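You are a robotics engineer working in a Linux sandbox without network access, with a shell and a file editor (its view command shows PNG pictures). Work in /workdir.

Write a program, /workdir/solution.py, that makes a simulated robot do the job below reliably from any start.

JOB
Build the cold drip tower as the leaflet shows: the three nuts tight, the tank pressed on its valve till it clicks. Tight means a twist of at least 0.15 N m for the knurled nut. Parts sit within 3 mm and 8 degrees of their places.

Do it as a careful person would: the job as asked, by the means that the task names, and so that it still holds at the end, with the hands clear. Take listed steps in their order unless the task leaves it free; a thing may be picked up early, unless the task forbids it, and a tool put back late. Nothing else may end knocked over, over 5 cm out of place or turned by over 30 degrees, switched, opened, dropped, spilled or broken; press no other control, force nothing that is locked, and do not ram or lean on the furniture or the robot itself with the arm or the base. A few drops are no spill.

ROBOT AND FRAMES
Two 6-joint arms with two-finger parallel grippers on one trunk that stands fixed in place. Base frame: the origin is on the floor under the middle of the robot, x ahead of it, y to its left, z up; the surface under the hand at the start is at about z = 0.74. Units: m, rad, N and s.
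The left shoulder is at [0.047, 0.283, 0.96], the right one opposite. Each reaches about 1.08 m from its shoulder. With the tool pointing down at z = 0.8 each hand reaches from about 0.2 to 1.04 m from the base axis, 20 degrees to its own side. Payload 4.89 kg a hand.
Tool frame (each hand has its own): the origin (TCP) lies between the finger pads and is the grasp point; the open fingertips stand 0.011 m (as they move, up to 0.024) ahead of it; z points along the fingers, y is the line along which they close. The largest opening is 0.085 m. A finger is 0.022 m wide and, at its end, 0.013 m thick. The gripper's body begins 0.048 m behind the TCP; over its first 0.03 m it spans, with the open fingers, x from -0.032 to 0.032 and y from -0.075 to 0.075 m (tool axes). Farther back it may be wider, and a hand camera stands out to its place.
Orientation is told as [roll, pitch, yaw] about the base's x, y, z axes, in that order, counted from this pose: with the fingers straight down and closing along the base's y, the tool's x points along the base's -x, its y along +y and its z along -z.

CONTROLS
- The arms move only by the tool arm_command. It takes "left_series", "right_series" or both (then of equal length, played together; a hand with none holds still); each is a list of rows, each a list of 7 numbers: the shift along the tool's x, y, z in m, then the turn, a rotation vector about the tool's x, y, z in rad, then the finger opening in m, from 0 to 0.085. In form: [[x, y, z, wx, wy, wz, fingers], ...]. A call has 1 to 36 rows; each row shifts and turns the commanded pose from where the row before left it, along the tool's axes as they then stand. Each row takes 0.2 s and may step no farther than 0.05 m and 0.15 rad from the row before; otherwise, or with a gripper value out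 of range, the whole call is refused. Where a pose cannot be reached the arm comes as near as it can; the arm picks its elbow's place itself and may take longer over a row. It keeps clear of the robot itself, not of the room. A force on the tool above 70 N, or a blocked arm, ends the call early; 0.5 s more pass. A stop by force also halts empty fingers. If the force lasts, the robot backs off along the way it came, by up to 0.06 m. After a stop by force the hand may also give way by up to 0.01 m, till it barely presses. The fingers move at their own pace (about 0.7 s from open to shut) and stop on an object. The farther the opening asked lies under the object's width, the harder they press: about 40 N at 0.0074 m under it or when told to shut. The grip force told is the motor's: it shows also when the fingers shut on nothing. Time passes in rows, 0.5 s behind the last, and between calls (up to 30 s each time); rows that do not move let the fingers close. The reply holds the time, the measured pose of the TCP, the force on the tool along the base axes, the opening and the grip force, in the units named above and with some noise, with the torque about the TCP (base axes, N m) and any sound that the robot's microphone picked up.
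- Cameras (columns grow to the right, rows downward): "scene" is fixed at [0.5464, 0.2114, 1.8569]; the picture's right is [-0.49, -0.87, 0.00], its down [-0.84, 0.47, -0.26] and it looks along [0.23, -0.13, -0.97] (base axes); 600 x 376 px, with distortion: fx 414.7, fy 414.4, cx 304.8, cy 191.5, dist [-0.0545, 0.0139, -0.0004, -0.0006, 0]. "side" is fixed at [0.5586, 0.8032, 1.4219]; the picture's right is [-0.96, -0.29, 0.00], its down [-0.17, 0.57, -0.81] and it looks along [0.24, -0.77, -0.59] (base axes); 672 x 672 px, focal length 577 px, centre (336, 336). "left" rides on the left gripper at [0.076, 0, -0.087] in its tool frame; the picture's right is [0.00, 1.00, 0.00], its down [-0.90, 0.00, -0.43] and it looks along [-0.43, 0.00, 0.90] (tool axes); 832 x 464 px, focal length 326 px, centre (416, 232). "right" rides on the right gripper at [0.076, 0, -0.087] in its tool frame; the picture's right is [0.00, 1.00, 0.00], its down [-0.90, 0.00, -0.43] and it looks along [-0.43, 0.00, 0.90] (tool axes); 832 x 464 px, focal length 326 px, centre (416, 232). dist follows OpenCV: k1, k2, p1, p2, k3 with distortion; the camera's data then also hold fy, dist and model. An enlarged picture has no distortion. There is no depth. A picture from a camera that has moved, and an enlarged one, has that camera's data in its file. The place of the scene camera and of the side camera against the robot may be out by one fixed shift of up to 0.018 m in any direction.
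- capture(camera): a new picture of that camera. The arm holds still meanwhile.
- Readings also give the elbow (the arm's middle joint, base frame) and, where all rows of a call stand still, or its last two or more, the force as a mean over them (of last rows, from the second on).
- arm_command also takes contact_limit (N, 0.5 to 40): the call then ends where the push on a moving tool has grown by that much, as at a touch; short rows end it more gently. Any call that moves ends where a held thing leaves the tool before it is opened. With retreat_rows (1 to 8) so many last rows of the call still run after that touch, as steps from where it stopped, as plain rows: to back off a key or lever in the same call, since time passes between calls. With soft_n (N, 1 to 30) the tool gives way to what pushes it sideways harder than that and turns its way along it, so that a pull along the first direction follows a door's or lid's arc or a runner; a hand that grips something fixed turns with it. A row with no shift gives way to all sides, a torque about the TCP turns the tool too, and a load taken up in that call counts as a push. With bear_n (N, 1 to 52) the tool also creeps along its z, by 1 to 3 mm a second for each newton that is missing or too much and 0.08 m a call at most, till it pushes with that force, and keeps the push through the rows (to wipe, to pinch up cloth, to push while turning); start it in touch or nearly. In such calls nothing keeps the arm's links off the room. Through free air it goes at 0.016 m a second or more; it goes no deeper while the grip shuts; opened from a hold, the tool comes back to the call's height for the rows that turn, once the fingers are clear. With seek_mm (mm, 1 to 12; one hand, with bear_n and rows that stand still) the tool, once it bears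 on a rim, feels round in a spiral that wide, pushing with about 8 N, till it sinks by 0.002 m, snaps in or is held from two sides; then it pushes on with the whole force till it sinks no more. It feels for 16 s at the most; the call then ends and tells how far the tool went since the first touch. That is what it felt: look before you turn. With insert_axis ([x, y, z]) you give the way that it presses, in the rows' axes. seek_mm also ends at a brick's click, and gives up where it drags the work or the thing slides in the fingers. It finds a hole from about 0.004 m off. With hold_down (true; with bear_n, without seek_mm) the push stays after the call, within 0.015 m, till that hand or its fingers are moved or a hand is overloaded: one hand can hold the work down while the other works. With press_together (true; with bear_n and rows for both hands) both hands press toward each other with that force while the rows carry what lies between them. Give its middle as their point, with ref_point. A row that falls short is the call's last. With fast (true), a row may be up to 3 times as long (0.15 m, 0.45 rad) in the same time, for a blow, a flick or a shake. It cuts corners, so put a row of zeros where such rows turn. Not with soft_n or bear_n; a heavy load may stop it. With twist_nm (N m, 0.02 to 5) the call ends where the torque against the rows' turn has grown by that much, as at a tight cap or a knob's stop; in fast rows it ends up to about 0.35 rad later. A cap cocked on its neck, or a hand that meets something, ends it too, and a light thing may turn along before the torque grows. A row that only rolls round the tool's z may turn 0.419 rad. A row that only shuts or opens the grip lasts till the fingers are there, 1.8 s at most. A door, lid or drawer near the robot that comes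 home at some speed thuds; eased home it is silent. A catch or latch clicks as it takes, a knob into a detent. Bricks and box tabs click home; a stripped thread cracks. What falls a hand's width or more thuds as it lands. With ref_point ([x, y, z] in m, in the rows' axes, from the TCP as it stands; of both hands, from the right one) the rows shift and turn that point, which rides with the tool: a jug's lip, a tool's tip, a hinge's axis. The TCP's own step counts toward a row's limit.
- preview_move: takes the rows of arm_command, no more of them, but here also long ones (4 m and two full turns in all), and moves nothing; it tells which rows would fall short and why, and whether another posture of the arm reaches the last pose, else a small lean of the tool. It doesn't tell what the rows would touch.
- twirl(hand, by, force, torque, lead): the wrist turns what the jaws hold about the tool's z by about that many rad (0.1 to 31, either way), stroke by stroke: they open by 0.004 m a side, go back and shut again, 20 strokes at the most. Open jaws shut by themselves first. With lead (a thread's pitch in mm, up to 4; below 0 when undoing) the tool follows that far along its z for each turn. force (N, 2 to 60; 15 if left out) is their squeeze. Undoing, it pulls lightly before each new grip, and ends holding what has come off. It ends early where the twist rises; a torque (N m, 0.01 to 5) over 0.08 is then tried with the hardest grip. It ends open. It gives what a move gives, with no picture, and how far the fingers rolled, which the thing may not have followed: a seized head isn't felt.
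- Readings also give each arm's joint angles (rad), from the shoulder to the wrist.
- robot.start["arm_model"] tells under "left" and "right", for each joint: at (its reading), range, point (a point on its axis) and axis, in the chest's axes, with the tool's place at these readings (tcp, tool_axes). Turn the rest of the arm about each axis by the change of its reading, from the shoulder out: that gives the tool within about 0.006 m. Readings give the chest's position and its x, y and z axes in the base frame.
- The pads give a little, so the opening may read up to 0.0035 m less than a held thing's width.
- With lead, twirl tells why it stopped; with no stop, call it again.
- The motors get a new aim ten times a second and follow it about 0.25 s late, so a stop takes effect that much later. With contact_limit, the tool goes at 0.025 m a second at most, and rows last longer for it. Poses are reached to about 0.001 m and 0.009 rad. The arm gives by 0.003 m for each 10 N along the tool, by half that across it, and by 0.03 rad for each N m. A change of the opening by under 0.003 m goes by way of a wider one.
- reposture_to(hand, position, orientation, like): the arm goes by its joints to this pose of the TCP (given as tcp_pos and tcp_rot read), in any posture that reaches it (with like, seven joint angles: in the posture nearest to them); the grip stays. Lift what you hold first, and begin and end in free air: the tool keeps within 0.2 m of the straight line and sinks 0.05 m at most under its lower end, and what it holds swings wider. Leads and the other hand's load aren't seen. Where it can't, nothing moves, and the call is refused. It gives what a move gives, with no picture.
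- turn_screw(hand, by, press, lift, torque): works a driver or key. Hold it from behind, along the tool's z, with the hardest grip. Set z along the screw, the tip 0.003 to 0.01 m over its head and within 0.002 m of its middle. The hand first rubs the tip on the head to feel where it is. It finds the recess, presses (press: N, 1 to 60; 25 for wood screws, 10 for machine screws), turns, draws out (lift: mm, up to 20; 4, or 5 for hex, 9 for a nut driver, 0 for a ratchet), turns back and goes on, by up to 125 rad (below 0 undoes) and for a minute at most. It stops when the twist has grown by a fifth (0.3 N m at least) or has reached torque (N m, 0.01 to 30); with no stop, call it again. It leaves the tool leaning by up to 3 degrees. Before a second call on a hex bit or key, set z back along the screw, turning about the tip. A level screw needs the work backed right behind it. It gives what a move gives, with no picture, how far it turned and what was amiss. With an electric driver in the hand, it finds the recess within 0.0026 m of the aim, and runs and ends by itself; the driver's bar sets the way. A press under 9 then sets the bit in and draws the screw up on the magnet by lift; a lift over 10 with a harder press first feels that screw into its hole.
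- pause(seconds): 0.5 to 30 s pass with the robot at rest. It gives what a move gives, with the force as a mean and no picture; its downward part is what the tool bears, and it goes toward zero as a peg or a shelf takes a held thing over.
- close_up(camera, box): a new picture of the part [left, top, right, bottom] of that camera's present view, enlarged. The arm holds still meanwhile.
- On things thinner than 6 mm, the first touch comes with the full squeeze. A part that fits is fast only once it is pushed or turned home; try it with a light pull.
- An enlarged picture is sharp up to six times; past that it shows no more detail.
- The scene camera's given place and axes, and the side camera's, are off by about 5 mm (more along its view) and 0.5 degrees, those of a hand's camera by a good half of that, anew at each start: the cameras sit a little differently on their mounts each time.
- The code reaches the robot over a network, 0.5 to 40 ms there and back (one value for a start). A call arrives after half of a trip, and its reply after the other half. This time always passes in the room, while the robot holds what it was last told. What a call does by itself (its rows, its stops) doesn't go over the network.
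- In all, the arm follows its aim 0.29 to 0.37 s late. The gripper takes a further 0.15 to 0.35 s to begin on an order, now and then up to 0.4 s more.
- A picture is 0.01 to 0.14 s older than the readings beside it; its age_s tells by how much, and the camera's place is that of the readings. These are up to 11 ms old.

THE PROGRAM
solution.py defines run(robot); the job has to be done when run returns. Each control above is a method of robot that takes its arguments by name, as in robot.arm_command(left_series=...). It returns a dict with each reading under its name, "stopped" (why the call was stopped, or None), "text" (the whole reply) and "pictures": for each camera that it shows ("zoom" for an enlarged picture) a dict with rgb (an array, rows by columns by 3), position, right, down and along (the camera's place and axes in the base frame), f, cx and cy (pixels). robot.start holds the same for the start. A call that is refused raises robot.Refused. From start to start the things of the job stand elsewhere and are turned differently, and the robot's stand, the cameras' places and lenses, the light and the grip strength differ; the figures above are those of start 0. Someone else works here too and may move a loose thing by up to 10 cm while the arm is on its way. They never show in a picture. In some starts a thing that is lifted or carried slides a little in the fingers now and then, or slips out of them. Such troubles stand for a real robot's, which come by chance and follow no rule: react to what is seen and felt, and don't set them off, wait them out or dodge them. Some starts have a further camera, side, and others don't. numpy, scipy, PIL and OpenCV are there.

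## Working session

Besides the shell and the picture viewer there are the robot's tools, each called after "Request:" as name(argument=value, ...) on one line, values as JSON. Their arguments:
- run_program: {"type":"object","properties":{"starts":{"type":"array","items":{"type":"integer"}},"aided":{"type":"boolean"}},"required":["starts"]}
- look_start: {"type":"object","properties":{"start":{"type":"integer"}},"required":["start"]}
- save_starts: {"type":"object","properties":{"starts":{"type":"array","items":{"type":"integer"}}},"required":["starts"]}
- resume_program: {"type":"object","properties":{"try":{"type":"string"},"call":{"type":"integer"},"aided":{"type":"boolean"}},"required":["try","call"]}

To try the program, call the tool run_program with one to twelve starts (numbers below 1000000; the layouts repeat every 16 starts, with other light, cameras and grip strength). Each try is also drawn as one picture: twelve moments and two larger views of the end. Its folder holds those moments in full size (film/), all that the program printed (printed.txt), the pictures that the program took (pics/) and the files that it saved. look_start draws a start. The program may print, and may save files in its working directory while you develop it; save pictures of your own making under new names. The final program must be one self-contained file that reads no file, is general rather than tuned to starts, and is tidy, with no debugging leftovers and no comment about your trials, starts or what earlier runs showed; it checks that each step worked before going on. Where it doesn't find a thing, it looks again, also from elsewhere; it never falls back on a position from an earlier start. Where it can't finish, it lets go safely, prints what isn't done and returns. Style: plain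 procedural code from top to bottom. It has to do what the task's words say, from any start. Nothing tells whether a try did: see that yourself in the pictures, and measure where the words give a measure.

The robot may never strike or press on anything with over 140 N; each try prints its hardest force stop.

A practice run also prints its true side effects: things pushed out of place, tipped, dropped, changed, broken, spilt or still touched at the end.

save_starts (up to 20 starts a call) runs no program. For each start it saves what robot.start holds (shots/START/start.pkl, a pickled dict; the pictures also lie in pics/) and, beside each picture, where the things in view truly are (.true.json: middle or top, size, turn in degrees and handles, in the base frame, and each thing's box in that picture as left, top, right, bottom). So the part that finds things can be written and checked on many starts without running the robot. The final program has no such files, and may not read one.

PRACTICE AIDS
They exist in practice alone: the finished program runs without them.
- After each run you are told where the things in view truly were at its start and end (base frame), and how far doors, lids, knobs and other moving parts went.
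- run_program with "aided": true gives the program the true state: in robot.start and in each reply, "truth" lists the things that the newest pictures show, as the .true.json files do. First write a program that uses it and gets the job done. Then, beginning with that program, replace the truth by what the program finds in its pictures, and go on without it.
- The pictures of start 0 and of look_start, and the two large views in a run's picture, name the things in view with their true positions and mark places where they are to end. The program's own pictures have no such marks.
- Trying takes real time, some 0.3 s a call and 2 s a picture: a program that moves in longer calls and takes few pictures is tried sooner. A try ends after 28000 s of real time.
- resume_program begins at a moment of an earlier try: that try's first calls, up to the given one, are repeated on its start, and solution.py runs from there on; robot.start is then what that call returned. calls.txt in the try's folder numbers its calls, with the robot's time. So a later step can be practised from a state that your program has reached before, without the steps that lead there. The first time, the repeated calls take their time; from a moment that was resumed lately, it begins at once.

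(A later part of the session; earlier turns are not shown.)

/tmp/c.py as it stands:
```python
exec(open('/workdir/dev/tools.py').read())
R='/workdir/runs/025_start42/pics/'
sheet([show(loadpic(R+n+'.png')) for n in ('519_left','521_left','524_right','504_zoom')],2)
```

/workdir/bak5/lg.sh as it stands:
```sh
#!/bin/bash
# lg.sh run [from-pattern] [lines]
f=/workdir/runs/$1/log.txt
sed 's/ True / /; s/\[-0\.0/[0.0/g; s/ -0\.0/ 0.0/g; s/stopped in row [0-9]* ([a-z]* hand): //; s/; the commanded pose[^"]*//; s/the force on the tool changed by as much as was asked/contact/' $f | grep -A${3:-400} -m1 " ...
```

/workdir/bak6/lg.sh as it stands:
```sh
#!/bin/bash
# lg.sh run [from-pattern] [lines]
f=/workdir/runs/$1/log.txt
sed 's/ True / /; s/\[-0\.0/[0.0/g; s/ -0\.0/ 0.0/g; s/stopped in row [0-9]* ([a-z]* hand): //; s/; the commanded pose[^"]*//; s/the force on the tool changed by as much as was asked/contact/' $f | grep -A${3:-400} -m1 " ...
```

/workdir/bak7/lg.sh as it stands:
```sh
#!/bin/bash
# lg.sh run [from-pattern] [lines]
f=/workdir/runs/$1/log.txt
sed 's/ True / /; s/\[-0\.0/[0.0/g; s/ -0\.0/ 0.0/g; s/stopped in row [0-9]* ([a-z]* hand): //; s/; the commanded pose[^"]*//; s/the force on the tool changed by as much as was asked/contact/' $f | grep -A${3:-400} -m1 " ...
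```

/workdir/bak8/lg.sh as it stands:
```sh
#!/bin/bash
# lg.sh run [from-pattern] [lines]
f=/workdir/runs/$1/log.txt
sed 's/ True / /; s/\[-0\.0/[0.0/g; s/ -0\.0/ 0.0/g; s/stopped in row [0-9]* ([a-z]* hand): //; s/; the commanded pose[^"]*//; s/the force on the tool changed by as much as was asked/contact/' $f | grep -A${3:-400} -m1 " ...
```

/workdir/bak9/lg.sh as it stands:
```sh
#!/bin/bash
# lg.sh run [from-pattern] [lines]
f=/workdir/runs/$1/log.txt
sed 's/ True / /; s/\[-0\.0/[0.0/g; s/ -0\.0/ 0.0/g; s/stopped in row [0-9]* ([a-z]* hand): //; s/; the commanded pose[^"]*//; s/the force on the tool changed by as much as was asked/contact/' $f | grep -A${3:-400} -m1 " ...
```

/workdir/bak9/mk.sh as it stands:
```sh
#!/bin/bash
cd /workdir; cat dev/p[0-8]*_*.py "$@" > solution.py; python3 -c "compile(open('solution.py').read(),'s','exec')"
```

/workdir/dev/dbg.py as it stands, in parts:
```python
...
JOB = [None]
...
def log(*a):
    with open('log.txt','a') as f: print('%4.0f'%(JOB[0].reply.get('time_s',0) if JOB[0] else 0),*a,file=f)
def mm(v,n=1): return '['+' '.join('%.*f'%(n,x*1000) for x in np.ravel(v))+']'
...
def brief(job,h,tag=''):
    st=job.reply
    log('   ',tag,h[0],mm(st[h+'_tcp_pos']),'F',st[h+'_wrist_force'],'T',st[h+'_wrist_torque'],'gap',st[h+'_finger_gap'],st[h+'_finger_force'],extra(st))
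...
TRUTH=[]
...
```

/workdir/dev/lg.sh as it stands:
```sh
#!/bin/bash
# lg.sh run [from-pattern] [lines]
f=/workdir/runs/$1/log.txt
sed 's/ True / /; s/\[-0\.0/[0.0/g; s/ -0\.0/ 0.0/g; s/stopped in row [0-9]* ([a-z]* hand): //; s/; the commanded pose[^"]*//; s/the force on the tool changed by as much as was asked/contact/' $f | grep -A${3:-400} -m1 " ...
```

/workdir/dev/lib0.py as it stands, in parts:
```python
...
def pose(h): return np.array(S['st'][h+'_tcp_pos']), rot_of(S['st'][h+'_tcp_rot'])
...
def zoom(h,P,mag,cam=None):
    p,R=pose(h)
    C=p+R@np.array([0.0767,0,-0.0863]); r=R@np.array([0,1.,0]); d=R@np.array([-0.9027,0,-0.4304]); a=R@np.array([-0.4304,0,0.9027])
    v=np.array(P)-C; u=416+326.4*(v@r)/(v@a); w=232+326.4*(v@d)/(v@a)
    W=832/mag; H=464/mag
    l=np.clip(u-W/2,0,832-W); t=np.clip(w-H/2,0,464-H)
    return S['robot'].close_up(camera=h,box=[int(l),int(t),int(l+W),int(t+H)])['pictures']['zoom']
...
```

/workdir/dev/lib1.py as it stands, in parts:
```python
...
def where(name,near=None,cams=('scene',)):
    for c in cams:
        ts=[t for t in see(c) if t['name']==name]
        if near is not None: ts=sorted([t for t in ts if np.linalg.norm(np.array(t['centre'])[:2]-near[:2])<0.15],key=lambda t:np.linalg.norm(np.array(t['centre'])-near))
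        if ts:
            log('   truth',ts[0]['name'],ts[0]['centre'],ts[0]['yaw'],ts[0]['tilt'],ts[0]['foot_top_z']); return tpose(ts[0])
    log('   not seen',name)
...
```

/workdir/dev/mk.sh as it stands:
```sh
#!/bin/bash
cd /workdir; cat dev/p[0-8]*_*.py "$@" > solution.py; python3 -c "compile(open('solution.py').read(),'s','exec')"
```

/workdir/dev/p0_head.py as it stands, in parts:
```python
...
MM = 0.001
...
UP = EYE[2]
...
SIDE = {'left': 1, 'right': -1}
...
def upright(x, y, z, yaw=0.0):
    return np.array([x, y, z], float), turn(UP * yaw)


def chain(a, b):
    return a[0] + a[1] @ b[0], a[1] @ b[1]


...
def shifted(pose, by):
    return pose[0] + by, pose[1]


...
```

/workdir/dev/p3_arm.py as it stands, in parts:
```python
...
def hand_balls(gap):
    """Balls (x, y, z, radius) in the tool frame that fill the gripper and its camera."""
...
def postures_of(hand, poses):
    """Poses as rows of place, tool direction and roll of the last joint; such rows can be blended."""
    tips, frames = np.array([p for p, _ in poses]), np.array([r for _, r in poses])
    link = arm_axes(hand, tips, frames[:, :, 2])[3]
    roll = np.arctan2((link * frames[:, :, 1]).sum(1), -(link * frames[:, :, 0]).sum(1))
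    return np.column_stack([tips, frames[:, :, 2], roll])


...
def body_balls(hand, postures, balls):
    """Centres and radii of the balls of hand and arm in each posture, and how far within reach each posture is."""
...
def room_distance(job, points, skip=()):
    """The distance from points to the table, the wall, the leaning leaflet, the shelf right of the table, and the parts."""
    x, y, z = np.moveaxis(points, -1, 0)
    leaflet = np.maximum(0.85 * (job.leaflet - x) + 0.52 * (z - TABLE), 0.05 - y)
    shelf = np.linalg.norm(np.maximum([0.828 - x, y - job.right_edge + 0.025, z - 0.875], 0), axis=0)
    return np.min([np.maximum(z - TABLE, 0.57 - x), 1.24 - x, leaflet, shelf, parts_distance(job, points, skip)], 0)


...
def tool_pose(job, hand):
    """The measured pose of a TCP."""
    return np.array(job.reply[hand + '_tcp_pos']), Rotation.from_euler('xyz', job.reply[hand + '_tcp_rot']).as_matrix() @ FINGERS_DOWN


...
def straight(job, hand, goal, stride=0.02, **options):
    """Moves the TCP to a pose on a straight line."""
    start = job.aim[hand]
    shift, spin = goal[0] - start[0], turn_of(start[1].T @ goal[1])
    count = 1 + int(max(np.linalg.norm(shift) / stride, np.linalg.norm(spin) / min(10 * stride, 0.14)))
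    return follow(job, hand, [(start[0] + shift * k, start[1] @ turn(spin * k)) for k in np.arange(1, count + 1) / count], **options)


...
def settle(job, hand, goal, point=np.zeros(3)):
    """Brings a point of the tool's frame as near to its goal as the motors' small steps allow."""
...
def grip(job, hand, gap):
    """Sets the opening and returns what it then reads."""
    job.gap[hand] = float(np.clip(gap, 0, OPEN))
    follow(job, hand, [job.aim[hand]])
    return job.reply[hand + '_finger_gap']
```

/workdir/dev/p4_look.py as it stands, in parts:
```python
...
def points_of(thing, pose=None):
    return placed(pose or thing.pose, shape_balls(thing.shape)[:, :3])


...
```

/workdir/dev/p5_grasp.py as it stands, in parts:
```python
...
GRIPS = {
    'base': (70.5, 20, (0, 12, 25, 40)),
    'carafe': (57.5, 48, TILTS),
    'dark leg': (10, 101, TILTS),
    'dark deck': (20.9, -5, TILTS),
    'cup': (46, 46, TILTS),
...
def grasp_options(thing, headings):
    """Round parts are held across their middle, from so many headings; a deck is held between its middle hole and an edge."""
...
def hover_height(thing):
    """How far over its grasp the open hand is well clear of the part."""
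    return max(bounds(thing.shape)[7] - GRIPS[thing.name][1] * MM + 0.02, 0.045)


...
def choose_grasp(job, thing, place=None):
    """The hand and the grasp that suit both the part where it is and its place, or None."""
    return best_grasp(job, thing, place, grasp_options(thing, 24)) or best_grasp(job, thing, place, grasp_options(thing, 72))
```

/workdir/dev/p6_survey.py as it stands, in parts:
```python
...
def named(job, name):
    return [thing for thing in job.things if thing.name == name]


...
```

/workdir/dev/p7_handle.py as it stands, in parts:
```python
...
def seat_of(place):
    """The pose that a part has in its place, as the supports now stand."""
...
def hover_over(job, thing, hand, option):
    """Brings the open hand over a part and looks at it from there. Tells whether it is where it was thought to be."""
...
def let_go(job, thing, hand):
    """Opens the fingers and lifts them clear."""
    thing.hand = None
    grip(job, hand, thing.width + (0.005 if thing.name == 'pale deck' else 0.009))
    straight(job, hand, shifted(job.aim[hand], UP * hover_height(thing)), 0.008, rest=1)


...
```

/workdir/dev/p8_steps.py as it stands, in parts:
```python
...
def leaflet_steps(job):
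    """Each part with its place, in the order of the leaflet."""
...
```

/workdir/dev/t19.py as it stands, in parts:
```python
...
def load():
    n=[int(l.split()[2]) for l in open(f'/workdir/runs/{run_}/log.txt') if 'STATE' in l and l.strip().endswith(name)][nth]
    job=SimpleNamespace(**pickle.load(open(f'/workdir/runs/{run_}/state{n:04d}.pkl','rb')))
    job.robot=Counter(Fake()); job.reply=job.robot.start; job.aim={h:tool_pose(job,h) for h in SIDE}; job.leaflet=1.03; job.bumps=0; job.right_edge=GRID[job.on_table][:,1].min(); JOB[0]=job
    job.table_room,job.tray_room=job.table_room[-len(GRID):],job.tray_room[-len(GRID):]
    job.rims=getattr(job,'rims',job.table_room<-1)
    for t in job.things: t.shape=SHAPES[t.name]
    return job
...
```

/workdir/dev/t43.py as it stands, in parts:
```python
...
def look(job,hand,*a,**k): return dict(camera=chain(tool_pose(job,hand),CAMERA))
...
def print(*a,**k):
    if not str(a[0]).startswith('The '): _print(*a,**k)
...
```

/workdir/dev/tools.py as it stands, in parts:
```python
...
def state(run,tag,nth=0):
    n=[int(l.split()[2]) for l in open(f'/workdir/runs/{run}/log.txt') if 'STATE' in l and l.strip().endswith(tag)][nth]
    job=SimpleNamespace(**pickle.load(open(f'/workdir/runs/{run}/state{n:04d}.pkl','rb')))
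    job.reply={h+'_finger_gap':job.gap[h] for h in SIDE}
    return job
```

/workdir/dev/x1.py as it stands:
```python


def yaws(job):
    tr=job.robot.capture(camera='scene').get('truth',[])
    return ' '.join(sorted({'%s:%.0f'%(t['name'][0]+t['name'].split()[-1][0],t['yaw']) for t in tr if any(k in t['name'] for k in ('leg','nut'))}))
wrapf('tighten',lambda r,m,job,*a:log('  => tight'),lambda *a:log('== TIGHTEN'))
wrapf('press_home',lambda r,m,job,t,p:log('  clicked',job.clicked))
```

```bash
cd /workdir/dev; cat > t65.py <<'E'
from tools import *
import time
G=choose_grasp.__globals__
job=state('040_start296','nut',1)
thing=[t for t in named(job,'nut') if not t.built][0]
thing.pose=upright(0.8829,0.1268,0.7393)
GRIPS['nut']=(24,2.5,tuple(range(0,76,3)))
opts=grasp_options(thing,72); print(len(opts))
for hand in SIDE:
    poses=[chain(thing.pose,o.pose) for o in opts]
    postures=postures_of(hand,[shifted(p,UP*0.045*k) for p in poses for k in (0,.5,1)])
    c,r,spare=body_balls(hand,postures,hand_balls(opts[0].opening)); spare=spare.reshape(-1,3).min(1)
    room=(room_distance(job,c,[thing])-r-np.where(r>0.008,4*MM,0)).reshape(len(poses),3,-1); m=room.min((1,2))
    for k in np.argsort(-np.minimum(m,spare))[:6]:
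        j=room[k].min(0).argmin()
        print(hand,poses[k][1][:,2].round(2),poses[k][1][:,0].round(2),'room %.1f spare %.1f'%(m[k]*1000,spare[k]*1000),j,len(r),(hand_balls(opts[0].opening)[j]*1000).round() if j<len(r)-15 else '')
E
python3 t65.py
```

```text
4248
left [-0.3  -0.81 -0.5 ] [-0.17 -0.47  0.87] room 0.3 spare 2.9 18 91 [ 5. 26. 11.  5.]
left [-0.08 -0.89 -0.45] [-0.04 -0.45  0.89] room -1.9 spare 4.3 70 91 [ -44.    0. -101.   27.]
left [-0.23 -0.86 -0.45] [-0.12 -0.44  0.89] room -1.9 spare 11.4 70 91 [ -44.    0. -101.   27.]
left [-0.15 -0.88 -0.45] [-0.08 -0.45  0.89] room -1.9 spare 7.3 70 91 [ -44.    0. -101.   27.]
left [-0.22 -0.84 -0.5 ] [-0.13 -0.48  0.87] room -2.5 spare 15.8 32 91 [  7.  68. -70.   9.]
left [-0.3  -0.84 -0.45] [-0.16 -0.43  0.89] room -1.9 spare -2.7 70 91 [ -44.    0. -101.   27.]
right [-0.12  0.66 -0.74] [-0.13  0.73  0.67] room -10.9 spare -10.9 65 91 [  7. -68. -55.   9.]
right [-0.12  0.66 -0.74] [ 0.13 -0.73 -0.67] room -10.9 spare -10.9 27 91 [ -7.  68. -55.   9.]
right [-0.05  0.63 -0.78] [-0.07  0.77  0.63] room -12.9 spare -0.9 65 91 [  7. -68. -55.   9.]
right [-0.05  0.63 -0.78] [ 0.07 -0.77 -0.63] room -12.9 spare -0.9 27 91 [ -7.  68. -55.   9.]
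right [ 0.    0.63 -0.78] [-0.   -0.78 -0.63] room -13.7 spare 10.7 66 91 [  7. -68. -70.   9.]
right [ 0.    0.63 -0.78] [0.   0.78 0.63] room -13.7 spare 10.7 28 91 [ -7.  68. -70.   9.]
```

```bash
cd /workdir/dev; ./lg.sh 040_start291 "MOVE pale deck" 110 | grep -v STATE | cut -c1-150 | head -100
```

```text
 950 == MOVE pale deck [707.5 331.6 763.2] y-90.0 l0.0 to [771.9 67.6 954.7] y-90.0 l0.0
 957   hover p48 p97 d [-2.2 -10.3 0.0] l0.2 
 968   pick False left tilt 45 w62  gap 0.0665 0.0
 970   hover p95 p96 d [-0.8 5.5 0.0] l0.2 
 980     ! left ['the held thing left the tool
 983   pick False left tilt 45 w62  gap 0.0663 0.0
 984   hover p97 p98 d [-1.4 -1.7 0.0] l0.2 
 997   pick False left tilt 45 w62  gap 0.0664 0.0
 998   hover p97 p96 d [1.2 2.3 0.0] l0.2 
1011   pick False left tilt 45 w62  gap 0.0661 0.1
1012   hover p95 p96 d [-0.8 4.5 0.0] l0.2 
1023   pick False left tilt 45 w62  gap 0.0669 0.1
1024   hover p97 p97 d [-0.3 2.0 0.0] l0.2 
1038   pick False left tilt 45 w62  gap 0.067 0.0
1039   hover p95 p95 d [-0.9 5.2 0.0] l0.2 
1051   pick False left tilt 45 w62  gap 0.0663 0.1
1052   hover p95 p96 d [-5.4 3.2 0.0] l0.2 
1060     ! left ['the held thing left the tool
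1063   pick False left tilt 45 w62  gap 0.0662 0.0
1063   => False pale deck [696.8 342.3 763.2] y-90.3 l0.2 seat [-75.2 274.7 -191.5]
1063 == MOVE pale deck [696.8 342.3 763.2] y-90.3 l0.2 to [784.0 -496.0 740.0] y-90.3 l0.0
1066     ! travel failed right [691.4 303.9 834.3] None
1066   hover False  d [0.0 0.0 0.0] l0.2 
1066     ! travel failed right [691.4 303.9 834.3] None
1066   hover False  d [0.0 0.0 0.0] l0.2 
1066     ! travel failed right [691.4 303.9 834.3] None
1066   hover False  d [0.0 0.0 0.0] l0.2 
1066     ! travel failed right [691.4 303.9 834.3] None
1066   hover False  d [0.0 0.0 0.0] l0.2 
1066     ! travel failed right [691.4 303.9 834.3] None
1066   hover False  d [0.0 0.0 0.0] l0.2 
1066     ! travel failed right [691.4 303.9 834.3] None
1066   hover False  d [0.0 0.0 0.0] l0.2 
1066     ! travel failed right [691.4 303.9 834.3] None
1066   hover False  d [0.0 0.0 0.0] l0.2 
1066     ! travel failed right [691.4 303.9 834.3] None
1066   hover False  d [0.0 0.0 0.0] l0.2 
1066   => False pale deck [696.8 342.3 763.2] y-90.3 l0.2 seat [-87.2 838.3 23.2]
1066 == MOVE pale deck [696.8 342.3 763.2] y-90.3 l0.2 to [856.0 -472.0 740.0] y-90.3 l0.0
1066     ! travel failed right [691.4 303.9 834.3] None
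1066   hover False  d [0.0 0.0 0.0] l0.2 
1066     ! travel failed right [691.4 303.9 834.3] None
1066   hover False  d [0.0 0.0 0.0] l0.2 
1066     ! travel failed right [691.4 303.9 834.3] None
1066   hover False  d [0.0 0.0 0.0] l0.2 
1066     ! travel failed right [691.4 303.9 834.3] None
1066   hover False  d [0.0 0.0 0.0] l0.2 
1066     ! travel failed right [691.4 303.9 834.3] None
1066   hover False  d [0.0 0.0 0.0] l0.2 
1066     ! travel failed right [691.4 303.9 834.3] None
1066   hover False  d [0.0 0.0 0.0] l0.2 
1066     ! travel failed right [691.4 303.9 834.3] None
1066   hover False  d [0.0 0.0 0.0] l0.2 
1066     ! travel failed right [691.4 303.9 834.3] None
1066   hover False  d [0.0 0.0 0.0] l0.2 
1066   => False pale deck [696.8 342.3 763.2] y-90.3 l0.2 seat [-159.2 814.3 23.2]
1066 == MOVE nut [689.9 110.6 739.8] y0.1 l0.0 to [724.0 488.0 745.0] y0.1 l0.0
1070   hover n86 n84 d [-0.9 -1.1 0.0] l0.1 
1081   pick left tilt 30 w24  gap 0.0226 39.5
1086   meas38 H99 moved [-0.8 -0.2 1.0] seat moved [0.0 0.0 0.0] off [-1.3 0.0 17.6] y0.0 l1.5 
1095   lower [0.0 -0.1 2.0] from [0.2 -0.1 2.8] F [-0.6, 0.5, 2.6] stop
1098   meas39 n91 moved [1.6 0.1 2.6] seat moved [0.0 0.0 0.0] off [1.6 0.1 2.6] y0.0 l1.0 
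1098   => nut [725.6 488.1 747.6] y30.4 l1.0 seat [1.6 0.1 2.6]
1098 == MOVE pale deck [696.8 342.3 763.2] y-90.3 l0.2 to [771.9 67.6 954.7] y-90.0 l0.0
1104   hover p36 p96 d [1.8 12.5 0.0] l0.0 
1115     ! left ['the held thing left the tool
1118   pick False left tilt 45 w32  gap 0.0364 0.1
1125   hover p96 p96 d [3.0 -0.5 0.0] l0.0 
1134     ! left ['the held thing left the tool
1137   pick False left tilt 45 w32  gap 0.0364 0.1
1144   hover p32 p96 d [-11.2 4.5 0.0] l0.1 
1156   pick False left tilt 45 w32  gap 0.0364 0.0
1157   hover p94 p94 d [-1.7 4.3 0.0] l0.0 
1168     ! left ['the held thing left the tool
1171   pick False left tilt 45 w32  gap 0.0368 0.0
1173   hover p32 p93 d [2.9 2.5 0.0] l11.1 
1183   pick False left tilt 56 w32  gap 0.0368 0.0
1190   hover p96 p96 d [-2.9 3.7 0.0] l11.1 
1202     ! left ['the held thing left the tool
1205   pick False left tilt 56 w32  gap 0.0368 0.1
1206   hover p95 p93 d [-5.0 1.2 0.0] l11.0 
1221   pick False left tilt 56 w32  gap 0.0369 0.1
1222   hover p95 p95 d [-3.4 -1.0 0.0] l10.9 
1233   pick False left tilt 55 w32  gap 0.0369 0.1
1233   => False pale deck [680.3 369.7 763.2] y-71.5 l10.9 seat [-91.7 302.1 -191.5]
1233 == MOVE pale deck [680.3 369.7 763.2] y-71.5 l10.9 to [784.0 -496.0 740.0] y-71.5 l0.0
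1238     ! travel failed right [687.4 337.3 841.2] None
1238   hover False  d [0.0 0.0 0.0] l10.9 
1238     ! travel failed right [687.4 337.3 841.2] None
1238   hover False  d [0.0 0.0 0.0] l10.9 
1238     ! travel failed right [687.4 337.3 841.2] None
1238   hover False  d [0.0 0.0 0.0] l10.9 
1238     ! travel failed right [687.4 337.3 841.2] None
1238   hover False  d [0.0 0.0 0.0] l10.9 
1238     ! travel failed right [687.4 337.3 841.2] None
1238   hover False  d [0.0 0.0 0.0] l10.9 
1238     ! travel failed right [687.4 337.3 841.2] None
1238   hover False  d [0.0 0.0 0.0] l10.9 
1238     ! travel failed right [687.4 337.3 841.2] None
1238   hover False  d [0.0 0.0 0.0] l10.9 
```

```bash
cd /workdir/dev; ./lg.sh 040_start291 "MOVE pale deck" 170 | grep -v STATE | cut -c1-150 | tail -n +101 | grep -v "travel failed\|hover False" | head -40; cat ../runs/040_start291/calls.txt | awk '$2>955 && $2<1000' | cut -c1-200; grep -h "pick .* w62\|pick .* w32\|pick .* w66" ../runs/040_start*/log.txt ../runs/037_start*/log.txt| awk '{print $3,$4,$6,$7,$(NF-1),$NF}' | sort | uniq -c | sort -rn | head -40
```

```text
1238   => False pale deck [680.3 369.7 763.2] y-71.5 l10.9 seat [-103.7 865.7 23.2]
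1238 == MOVE pale deck [680.3 369.7 763.2] y-71.5 l10.9 to [844.0 -484.0 740.0] y-71.5 l0.0
1238   => False pale deck [680.3 369.7 763.2] y-71.5 l10.9 seat [-163.7 853.7 23.2]
1238 == MOVE nut [725.6 488.1 747.6] y30.4 l1.0 to [844.0 488.0 740.0] y30.4 l0.0
1241   hover n74 n78 d [0.6 0.7 0.0] l0.1 
1254   pick left tilt 0 w24  gap 0.024 44.2
1257   meas40 H89 moved [0.7 0.3 -1.0] seat moved [0.0 0.0 0.0] off [0.5 3.5 14.0] y0.0 l1.9 
1266   lower [-0.3 -0.3 -1.5] from [-0.2 -0.5 2.3] F [-0.3, -0.8, 0.3] stop
1270   meas41 n84 moved [-1.3 0.8 -1.2] seat moved [0.0 0.0 0.0] off [-1.3 0.8 -1.2] y0.0 l1.8 
1270   => nut [842.7 488.8 738.8] y15.5 l1.8 seat [-1.3 0.8 -1.2]
1270 == MOVE pale deck [680.3 369.7 763.2] y-71.5 l10.9 to [771.9 67.6 954.7] y-90.0 l0.0
1274   hover p95 p96 d [-2.8 -1.1 0.0] l11.0 
1287   pick False left tilt 55 w32  gap 0.0364 0.0
1288   hover p98 p98 d [-0.5 0.1 0.0] l11.0 
1301   pick False left tilt 55 w32  gap 0.0365 0.1
1302   hover p97 p96 d [-2.9 -0.2 0.0] l10.9 
1312   pick False left tilt 55 w32  gap 0.036 0.1
1320   hover p90 p90 d [-3.9 0.7 -3.7] l10.3 
1332   pick left tilt 55 w32  gap 0.0303 37.5
1343   meas42 H75 d100 p93 p78 p79 p96 moved [0.0 -0.3 -0.6] seat moved [0.1 0.7 -0.3] off [-0.1 0.1 34.4] y0.8 l1.0 
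1348   meas43 H76 d98 p94 p79 p79 p90 moved [-0.4 -0.3 0.2] seat moved [0.0 -0.4 0.2] off [-0.6 0.0 24.6] y0.0 l0.1 
1361   lower [-0.5 0.5 0.3] from [0.5 0.2 24.8] F [-0.4, 0.8, 0.7] stop
1365   meas44 p76 d93 p86 p85 p81 moved [0.8 0.7 0.0] seat moved [-0.1 -0.1 0.2] off [1.0 0.7 -0.2] y0.1 l0.2 
1365   => pale deck [772.9 68.6 954.6] y-89.9 l0.2 seat [1.0 0.7 -0.2]
1365 == MOVE nut [726.5 -196.9 743.7] y-30.0 l1.1 to [828.1 67.7 972.0] y89.0 l0.0
1373   hover n88 n88 d [-0.1 0.2 0.0] l0.1 
1385   pick left tilt 30 w24  gap 0.0218 39.1
1394   meas45 H88 p84 p89 moved [-1.5 0.4 1.4] seat moved [-0.4 -0.6 0.2] off [-0.9 1.9 21.3] y0.0 l1.0 
1399   meas46 H87 p86 p100 moved [0.0 0.1 -0.2] seat moved [0.2 0.1 0.0] off [0.3 0.2 7.2] y0.0 l0.3 
1411   lower [-0.7 -0.7 -0.9] from [-0.5 -0.6 7.7] F [-0.7, 1.0, 0.9] stop
1414   meas47 n72 p81 p100 moved [-0.6 0.5 -1.3] seat moved [0.9 1.1 -0.1] off [-1.5 -0.7 -1.2] y0.0 l0.9 
1414   => nut [827.3 67.6 970.9] y-15.5 l0.9 seat [-1.5 -0.7 -1.2]
1414 == TIGHTEN
1490     TW l [828.1 67.2 999.0] F [-0.4, -0.6, -0.3] T [0.0, 0.01, 0.01] gap 0.0345 0.0 ['fingers rolled: 18.326', 'strokes: 7']
1554     TW l [828.9 65.7 998.3] F [-0.3, -0.6, -0.1] T [0.03, 0.03, 0.02] gap 0.0345 0.1 ['fingers rolled: 15.708', 'strokes: 6']
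1590     TW l [829.1 66.6 998.1] F [-0.8, 0.8, -0.2] T [0.0, 0.0, 0.0] gap 0.0345 0.0 ['fingers rolled: 4.433', 'strokes: 4', 'stopped: the twist at t
1597   meas48 n78 p67 p67 moved [0.6 -0.1 -0.1] seat moved [0.6 0.1 0.2] off [-1.3 -1.0 -0.3] y0.0 l1.3 
1597   => tight
1597 == MOVE nut [1019.4 13.3 739.9] y-0.5 l0.0 to [750.8 118.2 972.9] y91.2 l0.0
1604   hover n85 n94 d [-1.5 -2.6 0.0] l1.2 
557 957.1 s arm_command
558 957.1 s close_up
559 958.3 s arm_command
560 960.8 s arm_command
561 961.9 s arm_command
562 963.3 s arm_command
563 964.8 s arm_command
564 966.5 s arm_command
565 968.3 s arm_command
566 969.8 s arm_command
567 969.8 s close_up
568 971.1 s arm_command
569 973.5 s arm_command
570 974.6 s arm_command
571 975.6 s arm_command
572 976.7 s arm_command
573 978.4 s arm_command
574 980.0 s arm_command
575 981.2 s arm_command
576 983.1 s arm_command
577 984.4 s arm_command
578 984.5 s close_up
579 985.8 s arm_command
580 988.2 s arm_command
581 989.3 s arm_command
582 990.3 s arm_command
583 991.8 s arm_command
584 993.3 s arm_command
585 995.0 s arm_command
586 996.8 s arm_command
587 998.3 s arm_command
588 998.3 s close_up
589 999.5 s arm_command
      2 False left 45 w62 0.0669 0.1
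      2 False left 45 w32 0.0364 0.1
      1 True right 45 w62 0.0605 21.4
      1 True right 45 w62 0.0603 23.6
      1 True right 38 w32 0.0318 40.8
      1 True right 15 w32 0.0322 33.4
      1 True right 15 w32 0.0321 32.1
      1 True right 15 w32 0.0319 32.9
      1 True right 15 w32 0.0317 26.2
      1 True right 15 w32 0.0316 18.5
      1 True right 15 w32 0.0314 34.0
      1 True right 0 w32 0.0323 26.8
      1 True right 0 w32 0.0316 28.7
      1 True left 55 w32 0.0303 37.5
      1 True left 46 w62 0.0604 16.2
      1 True left 45 w62 0.0611 31.0
      1 True left 45 w62 0.0609 28.9
      1 True left 45 w62 0.0609 28.3
      1 True left 45 w62 0.0608 28.7
      1 True left 45 w62 0.0605 31.3
      1 True left 45 w62 0.0605 27.7
      1 True left 45 w62 0.0605 24.1
      1 True left 45 w62 0.0605 20.4
      1 True left 45 w62 0.0604 36.6
      1 True left 45 w62 0.0604 36.5
      1 True left 45 w62 0.0604 17.7
      1 True left 45 w62 0.0603 35.2
      1 True left 45 w62 0.0603 30.1
      1 True left 45 w62 0.0603 28.8
      1 True left 45 w62 0.0603 24.3
      1 True left 45 w62 0.0603 21.7
      1 True left 45 w62 0.0603 18.0
      1 True left 45 w62 0.0603 17.6
      1 True left 45 w62 0.0603 17.0
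      1 True left 45 w62 0.0599 26.2
      1 True left 42 w32 0.0317 27.4
      1 True left 15 w32 0.0316 43.0
      1 True left 15 w32 0.0316 37.0
      1 True left 15 w32 0.0312 35.3
      1 True left 0 w32 0.0321 19.5
```

```bash
cd /workdir/dev; python3 - <<'E'
import glob,re,os
R=[]
for d in sorted(glob.glob('/workdir/runs/03[2-9]_*')+glob.glob('/workdir/runs/040_*')):
    L=open(d+'/log.txt').read().split('\n')
    for i,l in enumerate(L):
        m=re.search(r'== MOVE pale deck \[(\S+) (\S+) (\S+)\]',l)
        if m:
            ev=''
            for x in L[i+1:]:
                if '=>' in x: break
                if 'pick True' in x: ev+='P'
                if 'pick False' in x: ev+='f'
                if 'left the tool' in x and 'travel' not in x: ev+='s'
                if 'DROP' in x: ev+='D'
            R.append((float(m[3]),ev)); break
print(' '.join('%.1f:%s'%r for r in sorted(R)))
E
```

```text
745.7:P 745.9:P 746.1:P 746.2:P 746.3:P 746.5:P 760.5:P 760.9:PDP 761.0:P 761.1:PDP 761.3:P 761.4:P 761.4:P 761.4:P 761.5:P 761.5:P 761.5:P 761.5:P 761.6:P 761.6:P 761.6:P 761.6:P 761.6:P 761.6:PsfP 761.7:P 761.7:P 761.7:P 761.7:P 761.7:P 761.7:P 761.7:P 761.7:P 761.7:PDP 761.8:P 761.8:P 761.8:P 761.8:P 761.8:P 761.8:PD 761.9:P 762.0:P 762.0:P 762.0:P 762.0:PsP 762.0:sfP 762.0:sfP 762.1:P 762.1:P 762.1:P 762.2:P 762.2:P 762.2:P 762.2:P 762.2:P 762.2:P 762.2:P 762.2:P 762.2:P 762.2:PsP 762.3:P 762.3:P 762.4:P 762.4:P 762.4:P 762.4:P 762.4:P 762.4:P 762.4:sfPD 762.5:P 762.5:P 762.8:P 762.8:fP 763.2:fsffffffsf
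```

```bash
cd /workdir/dev; grep "STATE.*pale deck" ../runs/040_start291/log.txt | head -1; cat > rs2.py <<'E'


def build(job):
    d=pickle.load(open('/workdir/runs/040_start291/state%04d.pkl'%CALL,'rb'))
    for k,v in d.items(): setattr(job,k,v)
    JOB[0]=job
    thing,place=[(t,p) for t,p in leaflet_steps(job) if t.name=='pale deck'][0]
    thing.pose[0][2]=0.7615
    for dx,dy,deeper in ((0,0,3),(1,0,3),(-1,0,3),(0,1,3),(0,-1,3),(0,0,0.5)):
        place.pose=seat_of(place); hand,option=choose_grasp(job,thing,place)
        hover_over(job,thing,hand,option)
        rest, goal, rise = thing.pose, shifted(chain(thing.pose, option.pose),np.array([dx,dy,0])*MM), UP * hover_height(thing)
        straight(job, hand, shifted(goal, rise), rest=1)
        straight(job, hand, shifted(goal, 0.007 * UP), 0.005, rest=1, contact_limit=4)
        settle(job, hand, shifted(goal, 0.007 * UP))
        r=straight(job, hand, shifted(job.aim[hand], -(0.007+deeper*MM) * UP), 0.002, contact_limit=3)
        log('TRY',dx,dy,deeper,bool(r),mm(tool_pose(job,hand)[0]-goal[0])); brief(job,hand,'down')
        grip(job, hand, option.width - 0.011); brief(job,hand,'grip')
        z=job.aim[hand]
        straight(job, hand, shifted(z, UP * 0.03), 0.005, rest=2); brief(job,hand,'up')
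        look(job,hand,points_of(thing)+0.03*UP); log('   ',[ (t['centre'],t['tilt'],t['yaw']) for t in TRUTH if t['name']=='pale deck'])
        straight(job, hand, shifted(z, -UP * 0.003), 0.003, contact_limit=3); brief(job,hand,'back')
        thing.width=option.width
        let_go(job,thing,hand)
E
C=$(grep "STATE.*pale deck" ../runs/040_start291/log.txt | head -1 | awk '{print $3}'); echo "CALL=$C" > /tmp/c.py; ./mk.sh dev/dbg.py dev/x1.py /tmp/c.py dev/rs2.py
```

```text
 950   STATE 553 pale deck
```

Request:
resume_program(try="040_start291", call=553, aided=true)

```text
start 291: the program ran to its end; ended at 1080 s after 83 calls; force stops 0; side effects: none; picture: runs/041_start291/film.png
truly, at the start (base frame, m): tower base middle [0.842, 0.006, 0.757], turned 160.0 degrees; dark leg middle [0.928, -0.185, 0.807], turned -90.0 degrees; pale leg middle [0.866, -0.185, 0.798], turned -90.0 degrees; dark leg middle [0.928, -0.265, 0.807], turned -90.0 degrees; pale leg middle [0.866, -0.265, 0.798], turned -90.0 degrees; dark leg middle [0.928, -0.345, 0.807], turned -90.0 degrees; pale leg middle [0.866, -0.345, 0.798], turned -90.0 degrees; dark deck middle [0.875, 0.33, 0.766], turned -90.0 degrees; pale deck middle [0.725, 0.33, 0.766], turned -90.0 degrees; coffee carafe middle [0.774, -0.285, 0.783], turned 19.0 degrees; filter cup middle [1.032, -0.421, 0.773], turned 152.0 degrees; filter sieve middle [0.788, -0.505, 0.767], turned 34.0 degrees; shower plate middle [0.738, 0.207, 0.756], turned 127.0 degrees; drip valve middle [0.682, -0.006, 0.761], turned -151.0 degrees; tank lid middle [0.641, -0.429, 0.751], turned -149.0 degrees; knurled nut middle [0.798, 0.142, 0.748], turned -89.0 degrees
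truly, at the end (base frame, m): tower base middle [0.763, 0.042, 0.764], turned -79.0 degrees; dark leg middle [0.894, 0.087, 0.75], turned 81.0 degrees; pale leg middle [0.894, 0.014, 0.75], turned -132.0 degrees; dark leg middle [0.928, -0.265, 0.807], turned -90.0 degrees; pale leg middle [0.787, 0.208, 0.755], turned -60.0 degrees; dark leg middle [0.928, -0.345, 0.807], turned -90.0 degrees; pale leg middle [0.773, -0.055, 0.761], turned 132.0 degrees; dark deck middle [0.873, 0.331, 0.766], turned -90.0 degrees; pale deck middle [0.706, 0.351, 0.766], turned -82.0 degrees; coffee carafe middle [0.777, 0.068, 0.812], turned 46.0 degrees; filter cup middle [1.031, -0.426, 0.773], turned 153.0 degrees; filter sieve middle [0.788, -0.505, 0.767], turned 34.0 degrees; shower plate middle [0.732, 0.214, 0.756], turned 130.0 degrees; drip valve middle [0.682, -0.006, 0.761], turned -151.0 degrees; tank lid middle [0.641, -0.429, 0.751], turned -149.0 degrees; knurled nut middle [0.799, 0.135, 0.748], turned 4.0 degrees
```

```bash
cd /workdir; cut -c1-200 runs/041_start291/log.txt
```

```text
 958   hover True p96 p95 d [-4.1 0.8 0.0] l0.2 TRUE[2.5 -0.3 -0.5] y-90 l0
 969 TRY 0 0 3 True [-0.4 -0.8 0.8]
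 969     down l [697.6 293.1 788.4] F [1.6, 0.0, 0.7] T [0.04, -0.02, -0.04] gap 0.0667 0.2 ["stopped in row 6 (left hand): the force on the tool changed by as much as was asked; the commanded pose no
 971     grip l [697.5 293.2 789.0] F [0.5, 0.7, 2.3] T [0.01, -0.06, -0.05] gap 0.0605 36.9 []
 973     up l [697.5 293.4 817.5] F [0.3, 0.8, -1.2] T [-0.04, 0.04, 0.04] gap 0.0605 37.0 []
 973     [([0.72, 0.333, 0.794], 0, -88.0)]
 976     back l [696.6 293.8 789.0] F [-1.2, 0.2, -0.6] T [0.07, 0.0, -0.01] gap 0.0605 37.3 ["stopped in row 12 (left hand): the force on the tool changed by as much as was asked; the commanded pose 
 982   hover True p95 p95 d [-2.7 0.7 0.0] l0.2 TRUE[2.2 -0.6 -0.5] y-88 l0
 988 TRY 1 0 3 False [0.3 -0.3 -2.3]
 988     down l [697.8 294.1 785.3] F [0.5, 0.1, 1.5] T [0.03, 0.0, -0.02] gap 0.0669 0.7 []
 990     grip l [697.4 293.6 787.2] F [0.3, 0.5, 5.6] T [0.48, -0.09, 0.03] gap 0.0603 44.0 []
 993     up l [696.8 294.0 814.5] F [-0.4, 1.0, -0.6] T [-0.04, -0.01, -0.01] gap 0.0603 43.8 []
 993     [([0.718, 0.333, 0.793], 1, -88.0)]
 996     back l [696.7 294.3 788.1] F [-0.2, 0.1, -0.7] T [-0.04, 0.03, 0.03] gap 0.0603 43.9 ["stopped in row 12 (left hand): the force on the tool changed by as much as was asked; the commanded pose
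1001   hover True p95 p95 d [-2.6 -0.4 0.0] l0.2 TRUE[1.9 -0.3 -0.5] y-88 l0
1008 TRY -1 0 3 True [-0.6 -0.0 1.8]
1008     down l [692.5 294.0 789.4] F [0.4, -0.5, 1.0] T [0.02, 0.0, -0.01] gap 0.0667 0.0 ["stopped in row 6 (left hand): the force on the tool changed by as much as was asked; the commanded pose now
1010     grip l [692.5 294.2 790.5] F [0.4, 0.0, 3.1] T [0.25, -0.03, -0.03] gap 0.0604 44.4 []
1012     up l [691.6 294.4 818.5] F [1.1, 0.6, -0.3] T [-0.01, 0.07, 0.01] gap 0.0604 44.1 []
1012     [([0.715, 0.335, 0.794], 1, -86.0)]
1015     back l [692.5 294.6 790.8] F [-0.2, 0.2, 1.2] T [0.05, -0.05, -0.03] gap 0.0604 44.1 ["stopped in row 12 (left hand): the force on the tool changed by as much as was asked; the commanded pose
1020   hover True p46 p94 d [-2.5 12.4 0.0] l0.3 TRUE[1.4 -0.0 -0.5] y-87 l0
1029 TRY 0 1 3 True [-0.2 -1.0 0.4]
1029     down l [692.1 306.4 788.0] F [0.5, -0.2, 1.6] T [0.05, 0.01, -0.03] gap 0.066 0.1 ["stopped in row 6 (left hand): the force on the tool changed by as much as was asked; the commanded pose now
1030     grip l [692.0 306.4 788.4] F [-0.4, -0.1, 0.9] T [0.12, 0.01, 0.04] gap 0.0609 38.3 []
1033     up l [692.0 307.6 817.3] F [-0.4, 0.0, -1.0] T [-0.01, 0.02, 0.02] gap 0.0609 38.7 []
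1033     [([0.712, 0.348, 0.795], 0, -85.0)]
1036     back l [691.6 307.3 788.3] F [0.8, 0.4, 1.1] T [0.06, -0.04, 0.0] gap 0.0609 38.5 ["stopped in row 12 (left hand): the force on the tool changed by as much as was asked; the commanded pose no
1042   hover True p96 p97 d [-3.1 3.5 0.0] l0.2 TRUE[1.5 -0.8 -0.5] y-86 l0
1049 TRY 0 -1 3 True [0.1 0.2 0.1]
1049     down l [690.2 309.1 787.7] F [0.4, -0.6, 0.4] T [0.01, 0.01, -0.02] gap 0.0665 0.1 ["stopped in row 6 (left hand): the force on the tool changed by as much as was asked; the commanded pose no
1050     grip l [689.2 308.8 788.4] F [0.6, 0.5, 2.4] T [0.03, 0.0, -0.03] gap 0.0605 36.3 []
1052     up l [688.6 309.8 817.6] F [-0.3, 0.4, -1.5] T [-0.02, -0.03, 0.0] gap 0.0605 36.0 []
1052     [([0.708, 0.351, 0.795], 0, -84.0)]
1056     back l [689.4 309.7 788.3] F [0.7, -0.4, 0.7] T [0.01, -0.04, 0.02] gap 0.0605 36.3 ["stopped in row 12 (left hand): the force on the tool changed by as much as was asked; the commanded pose 
1061   hover True p95 p95 d [-2.7 0.3 0.0] l0.2 TRUE[2.3 0.3 -0.5] y-84 l0
1066 TRY 0 0 0.5 False [-0.5 0.6 1.1]
1066     down l [687.9 310.7 788.7] F [0.1, 0.5, 2.5] T [0.13, -0.01, -0.03] gap 0.0666 0.1 []
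1068     grip l [688.1 310.6 789.0] F [0.2, -0.5, 2.9] T [-0.09, 0.05, -0.03] gap 0.0603 43.9 []
1071     up l [687.7 309.6 817.4] F [0.2, -0.3, -0.9] T [-0.03, 0.0, 0.03] gap 0.0603 43.5 []
1071     [([0.706, 0.351, 0.794], 0, -82.0)]
1074     back l [687.7 309.7 789.1] F [0.7, -0.2, -0.5] T [-0.07, -0.04, -0.02] gap 0.0603 44.2 ["stopped in row 12 (left hand): the force on the tool changed by as much as was asked; the commanded po
1080 END cpu 4
```

```bash
cd /workdir/runs/040_start288; ls pics | grep zoom | head -8; cat pics/$(ls pics | grep "zoom.*json" | head -1); echo; grep -n close_up calls.txt | head -5; ls pics | grep -c "zoom.*png"; grep -c close_up calls.txt; head -12 log.txt | cut -c1-150
```

```text
026_zoom.json
026_zoom.png
037_zoom.json
037_zoom.png
048_zoom.json
048_zoom.png
050_zoom.json
050_zoom.png
{"position": [0.6649, 0.1275, 0.8981], "right": [0.8641, 0.5033, 0.0035], "down": [0.4536, -0.7818, 0.4277], "along": [0.2181, -0.368, -0.9039], "f": 1655.8, "cx": 421.1, "cy": 173.7, "age_s": 0.02}
21:21 62.7 s close_up
29:29 78.5 s close_up
38:38 89.4 s close_up
40:40 93.6 s close_up
49:49 108.9 s close_up
138
138
  28 SURVEY b95 d96 p96 d95 d95 d94 p96 p94 p97 c88 c96 t91 l95 v89 n88 n92 n89 p97 s95 b95 d96 p97 d97 d96 d94 p97 p96 p97 c88 c96 t91 l95 v89 n90 n9
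  28 SITE [772.0 80.0 740.0] y-90.0 l0.0 ['nut'] cpu 43
  28   STATE 17 nut
  28 == MOVE nut [703.5 61.5 740.1] y-0.1 l0.0 to [724.0 488.0 745.0] y-0.1 l0.0
  63   hover True n89 n92 d [-0.6 -0.5 0.0] l0.1 
  73   pick True left tilt 0 w24  gap 0.0234 34.3
  78   meas1 True H96 moved [-0.0 0.1 -0.1] seat moved [0.0 0.0 0.0] off [-0.7 1.3 15.4] y0.0 l2.1 
  86   lower [-0.1 -0.1 1.3] from [-0.5 -0.3 2.8] F [-0.3, 0.2, 3.3] stop
  89   meas2 True n93 moved [1.0 -0.3 1.7] seat moved [0.0 0.0 0.0] off [1.0 -0.3 1.7] y0.0 l1.4 
  89   => True nut [725.0 487.7 746.7] y74.8 l1.4 seat [1.0 -0.3 1.7]
  89   STATE 37 base
  89 == MOVE base [817.9 28.4 741.1] y-79.2 l0.0 to [772.0 80.0 740.0] y-90.0 l0.0
```

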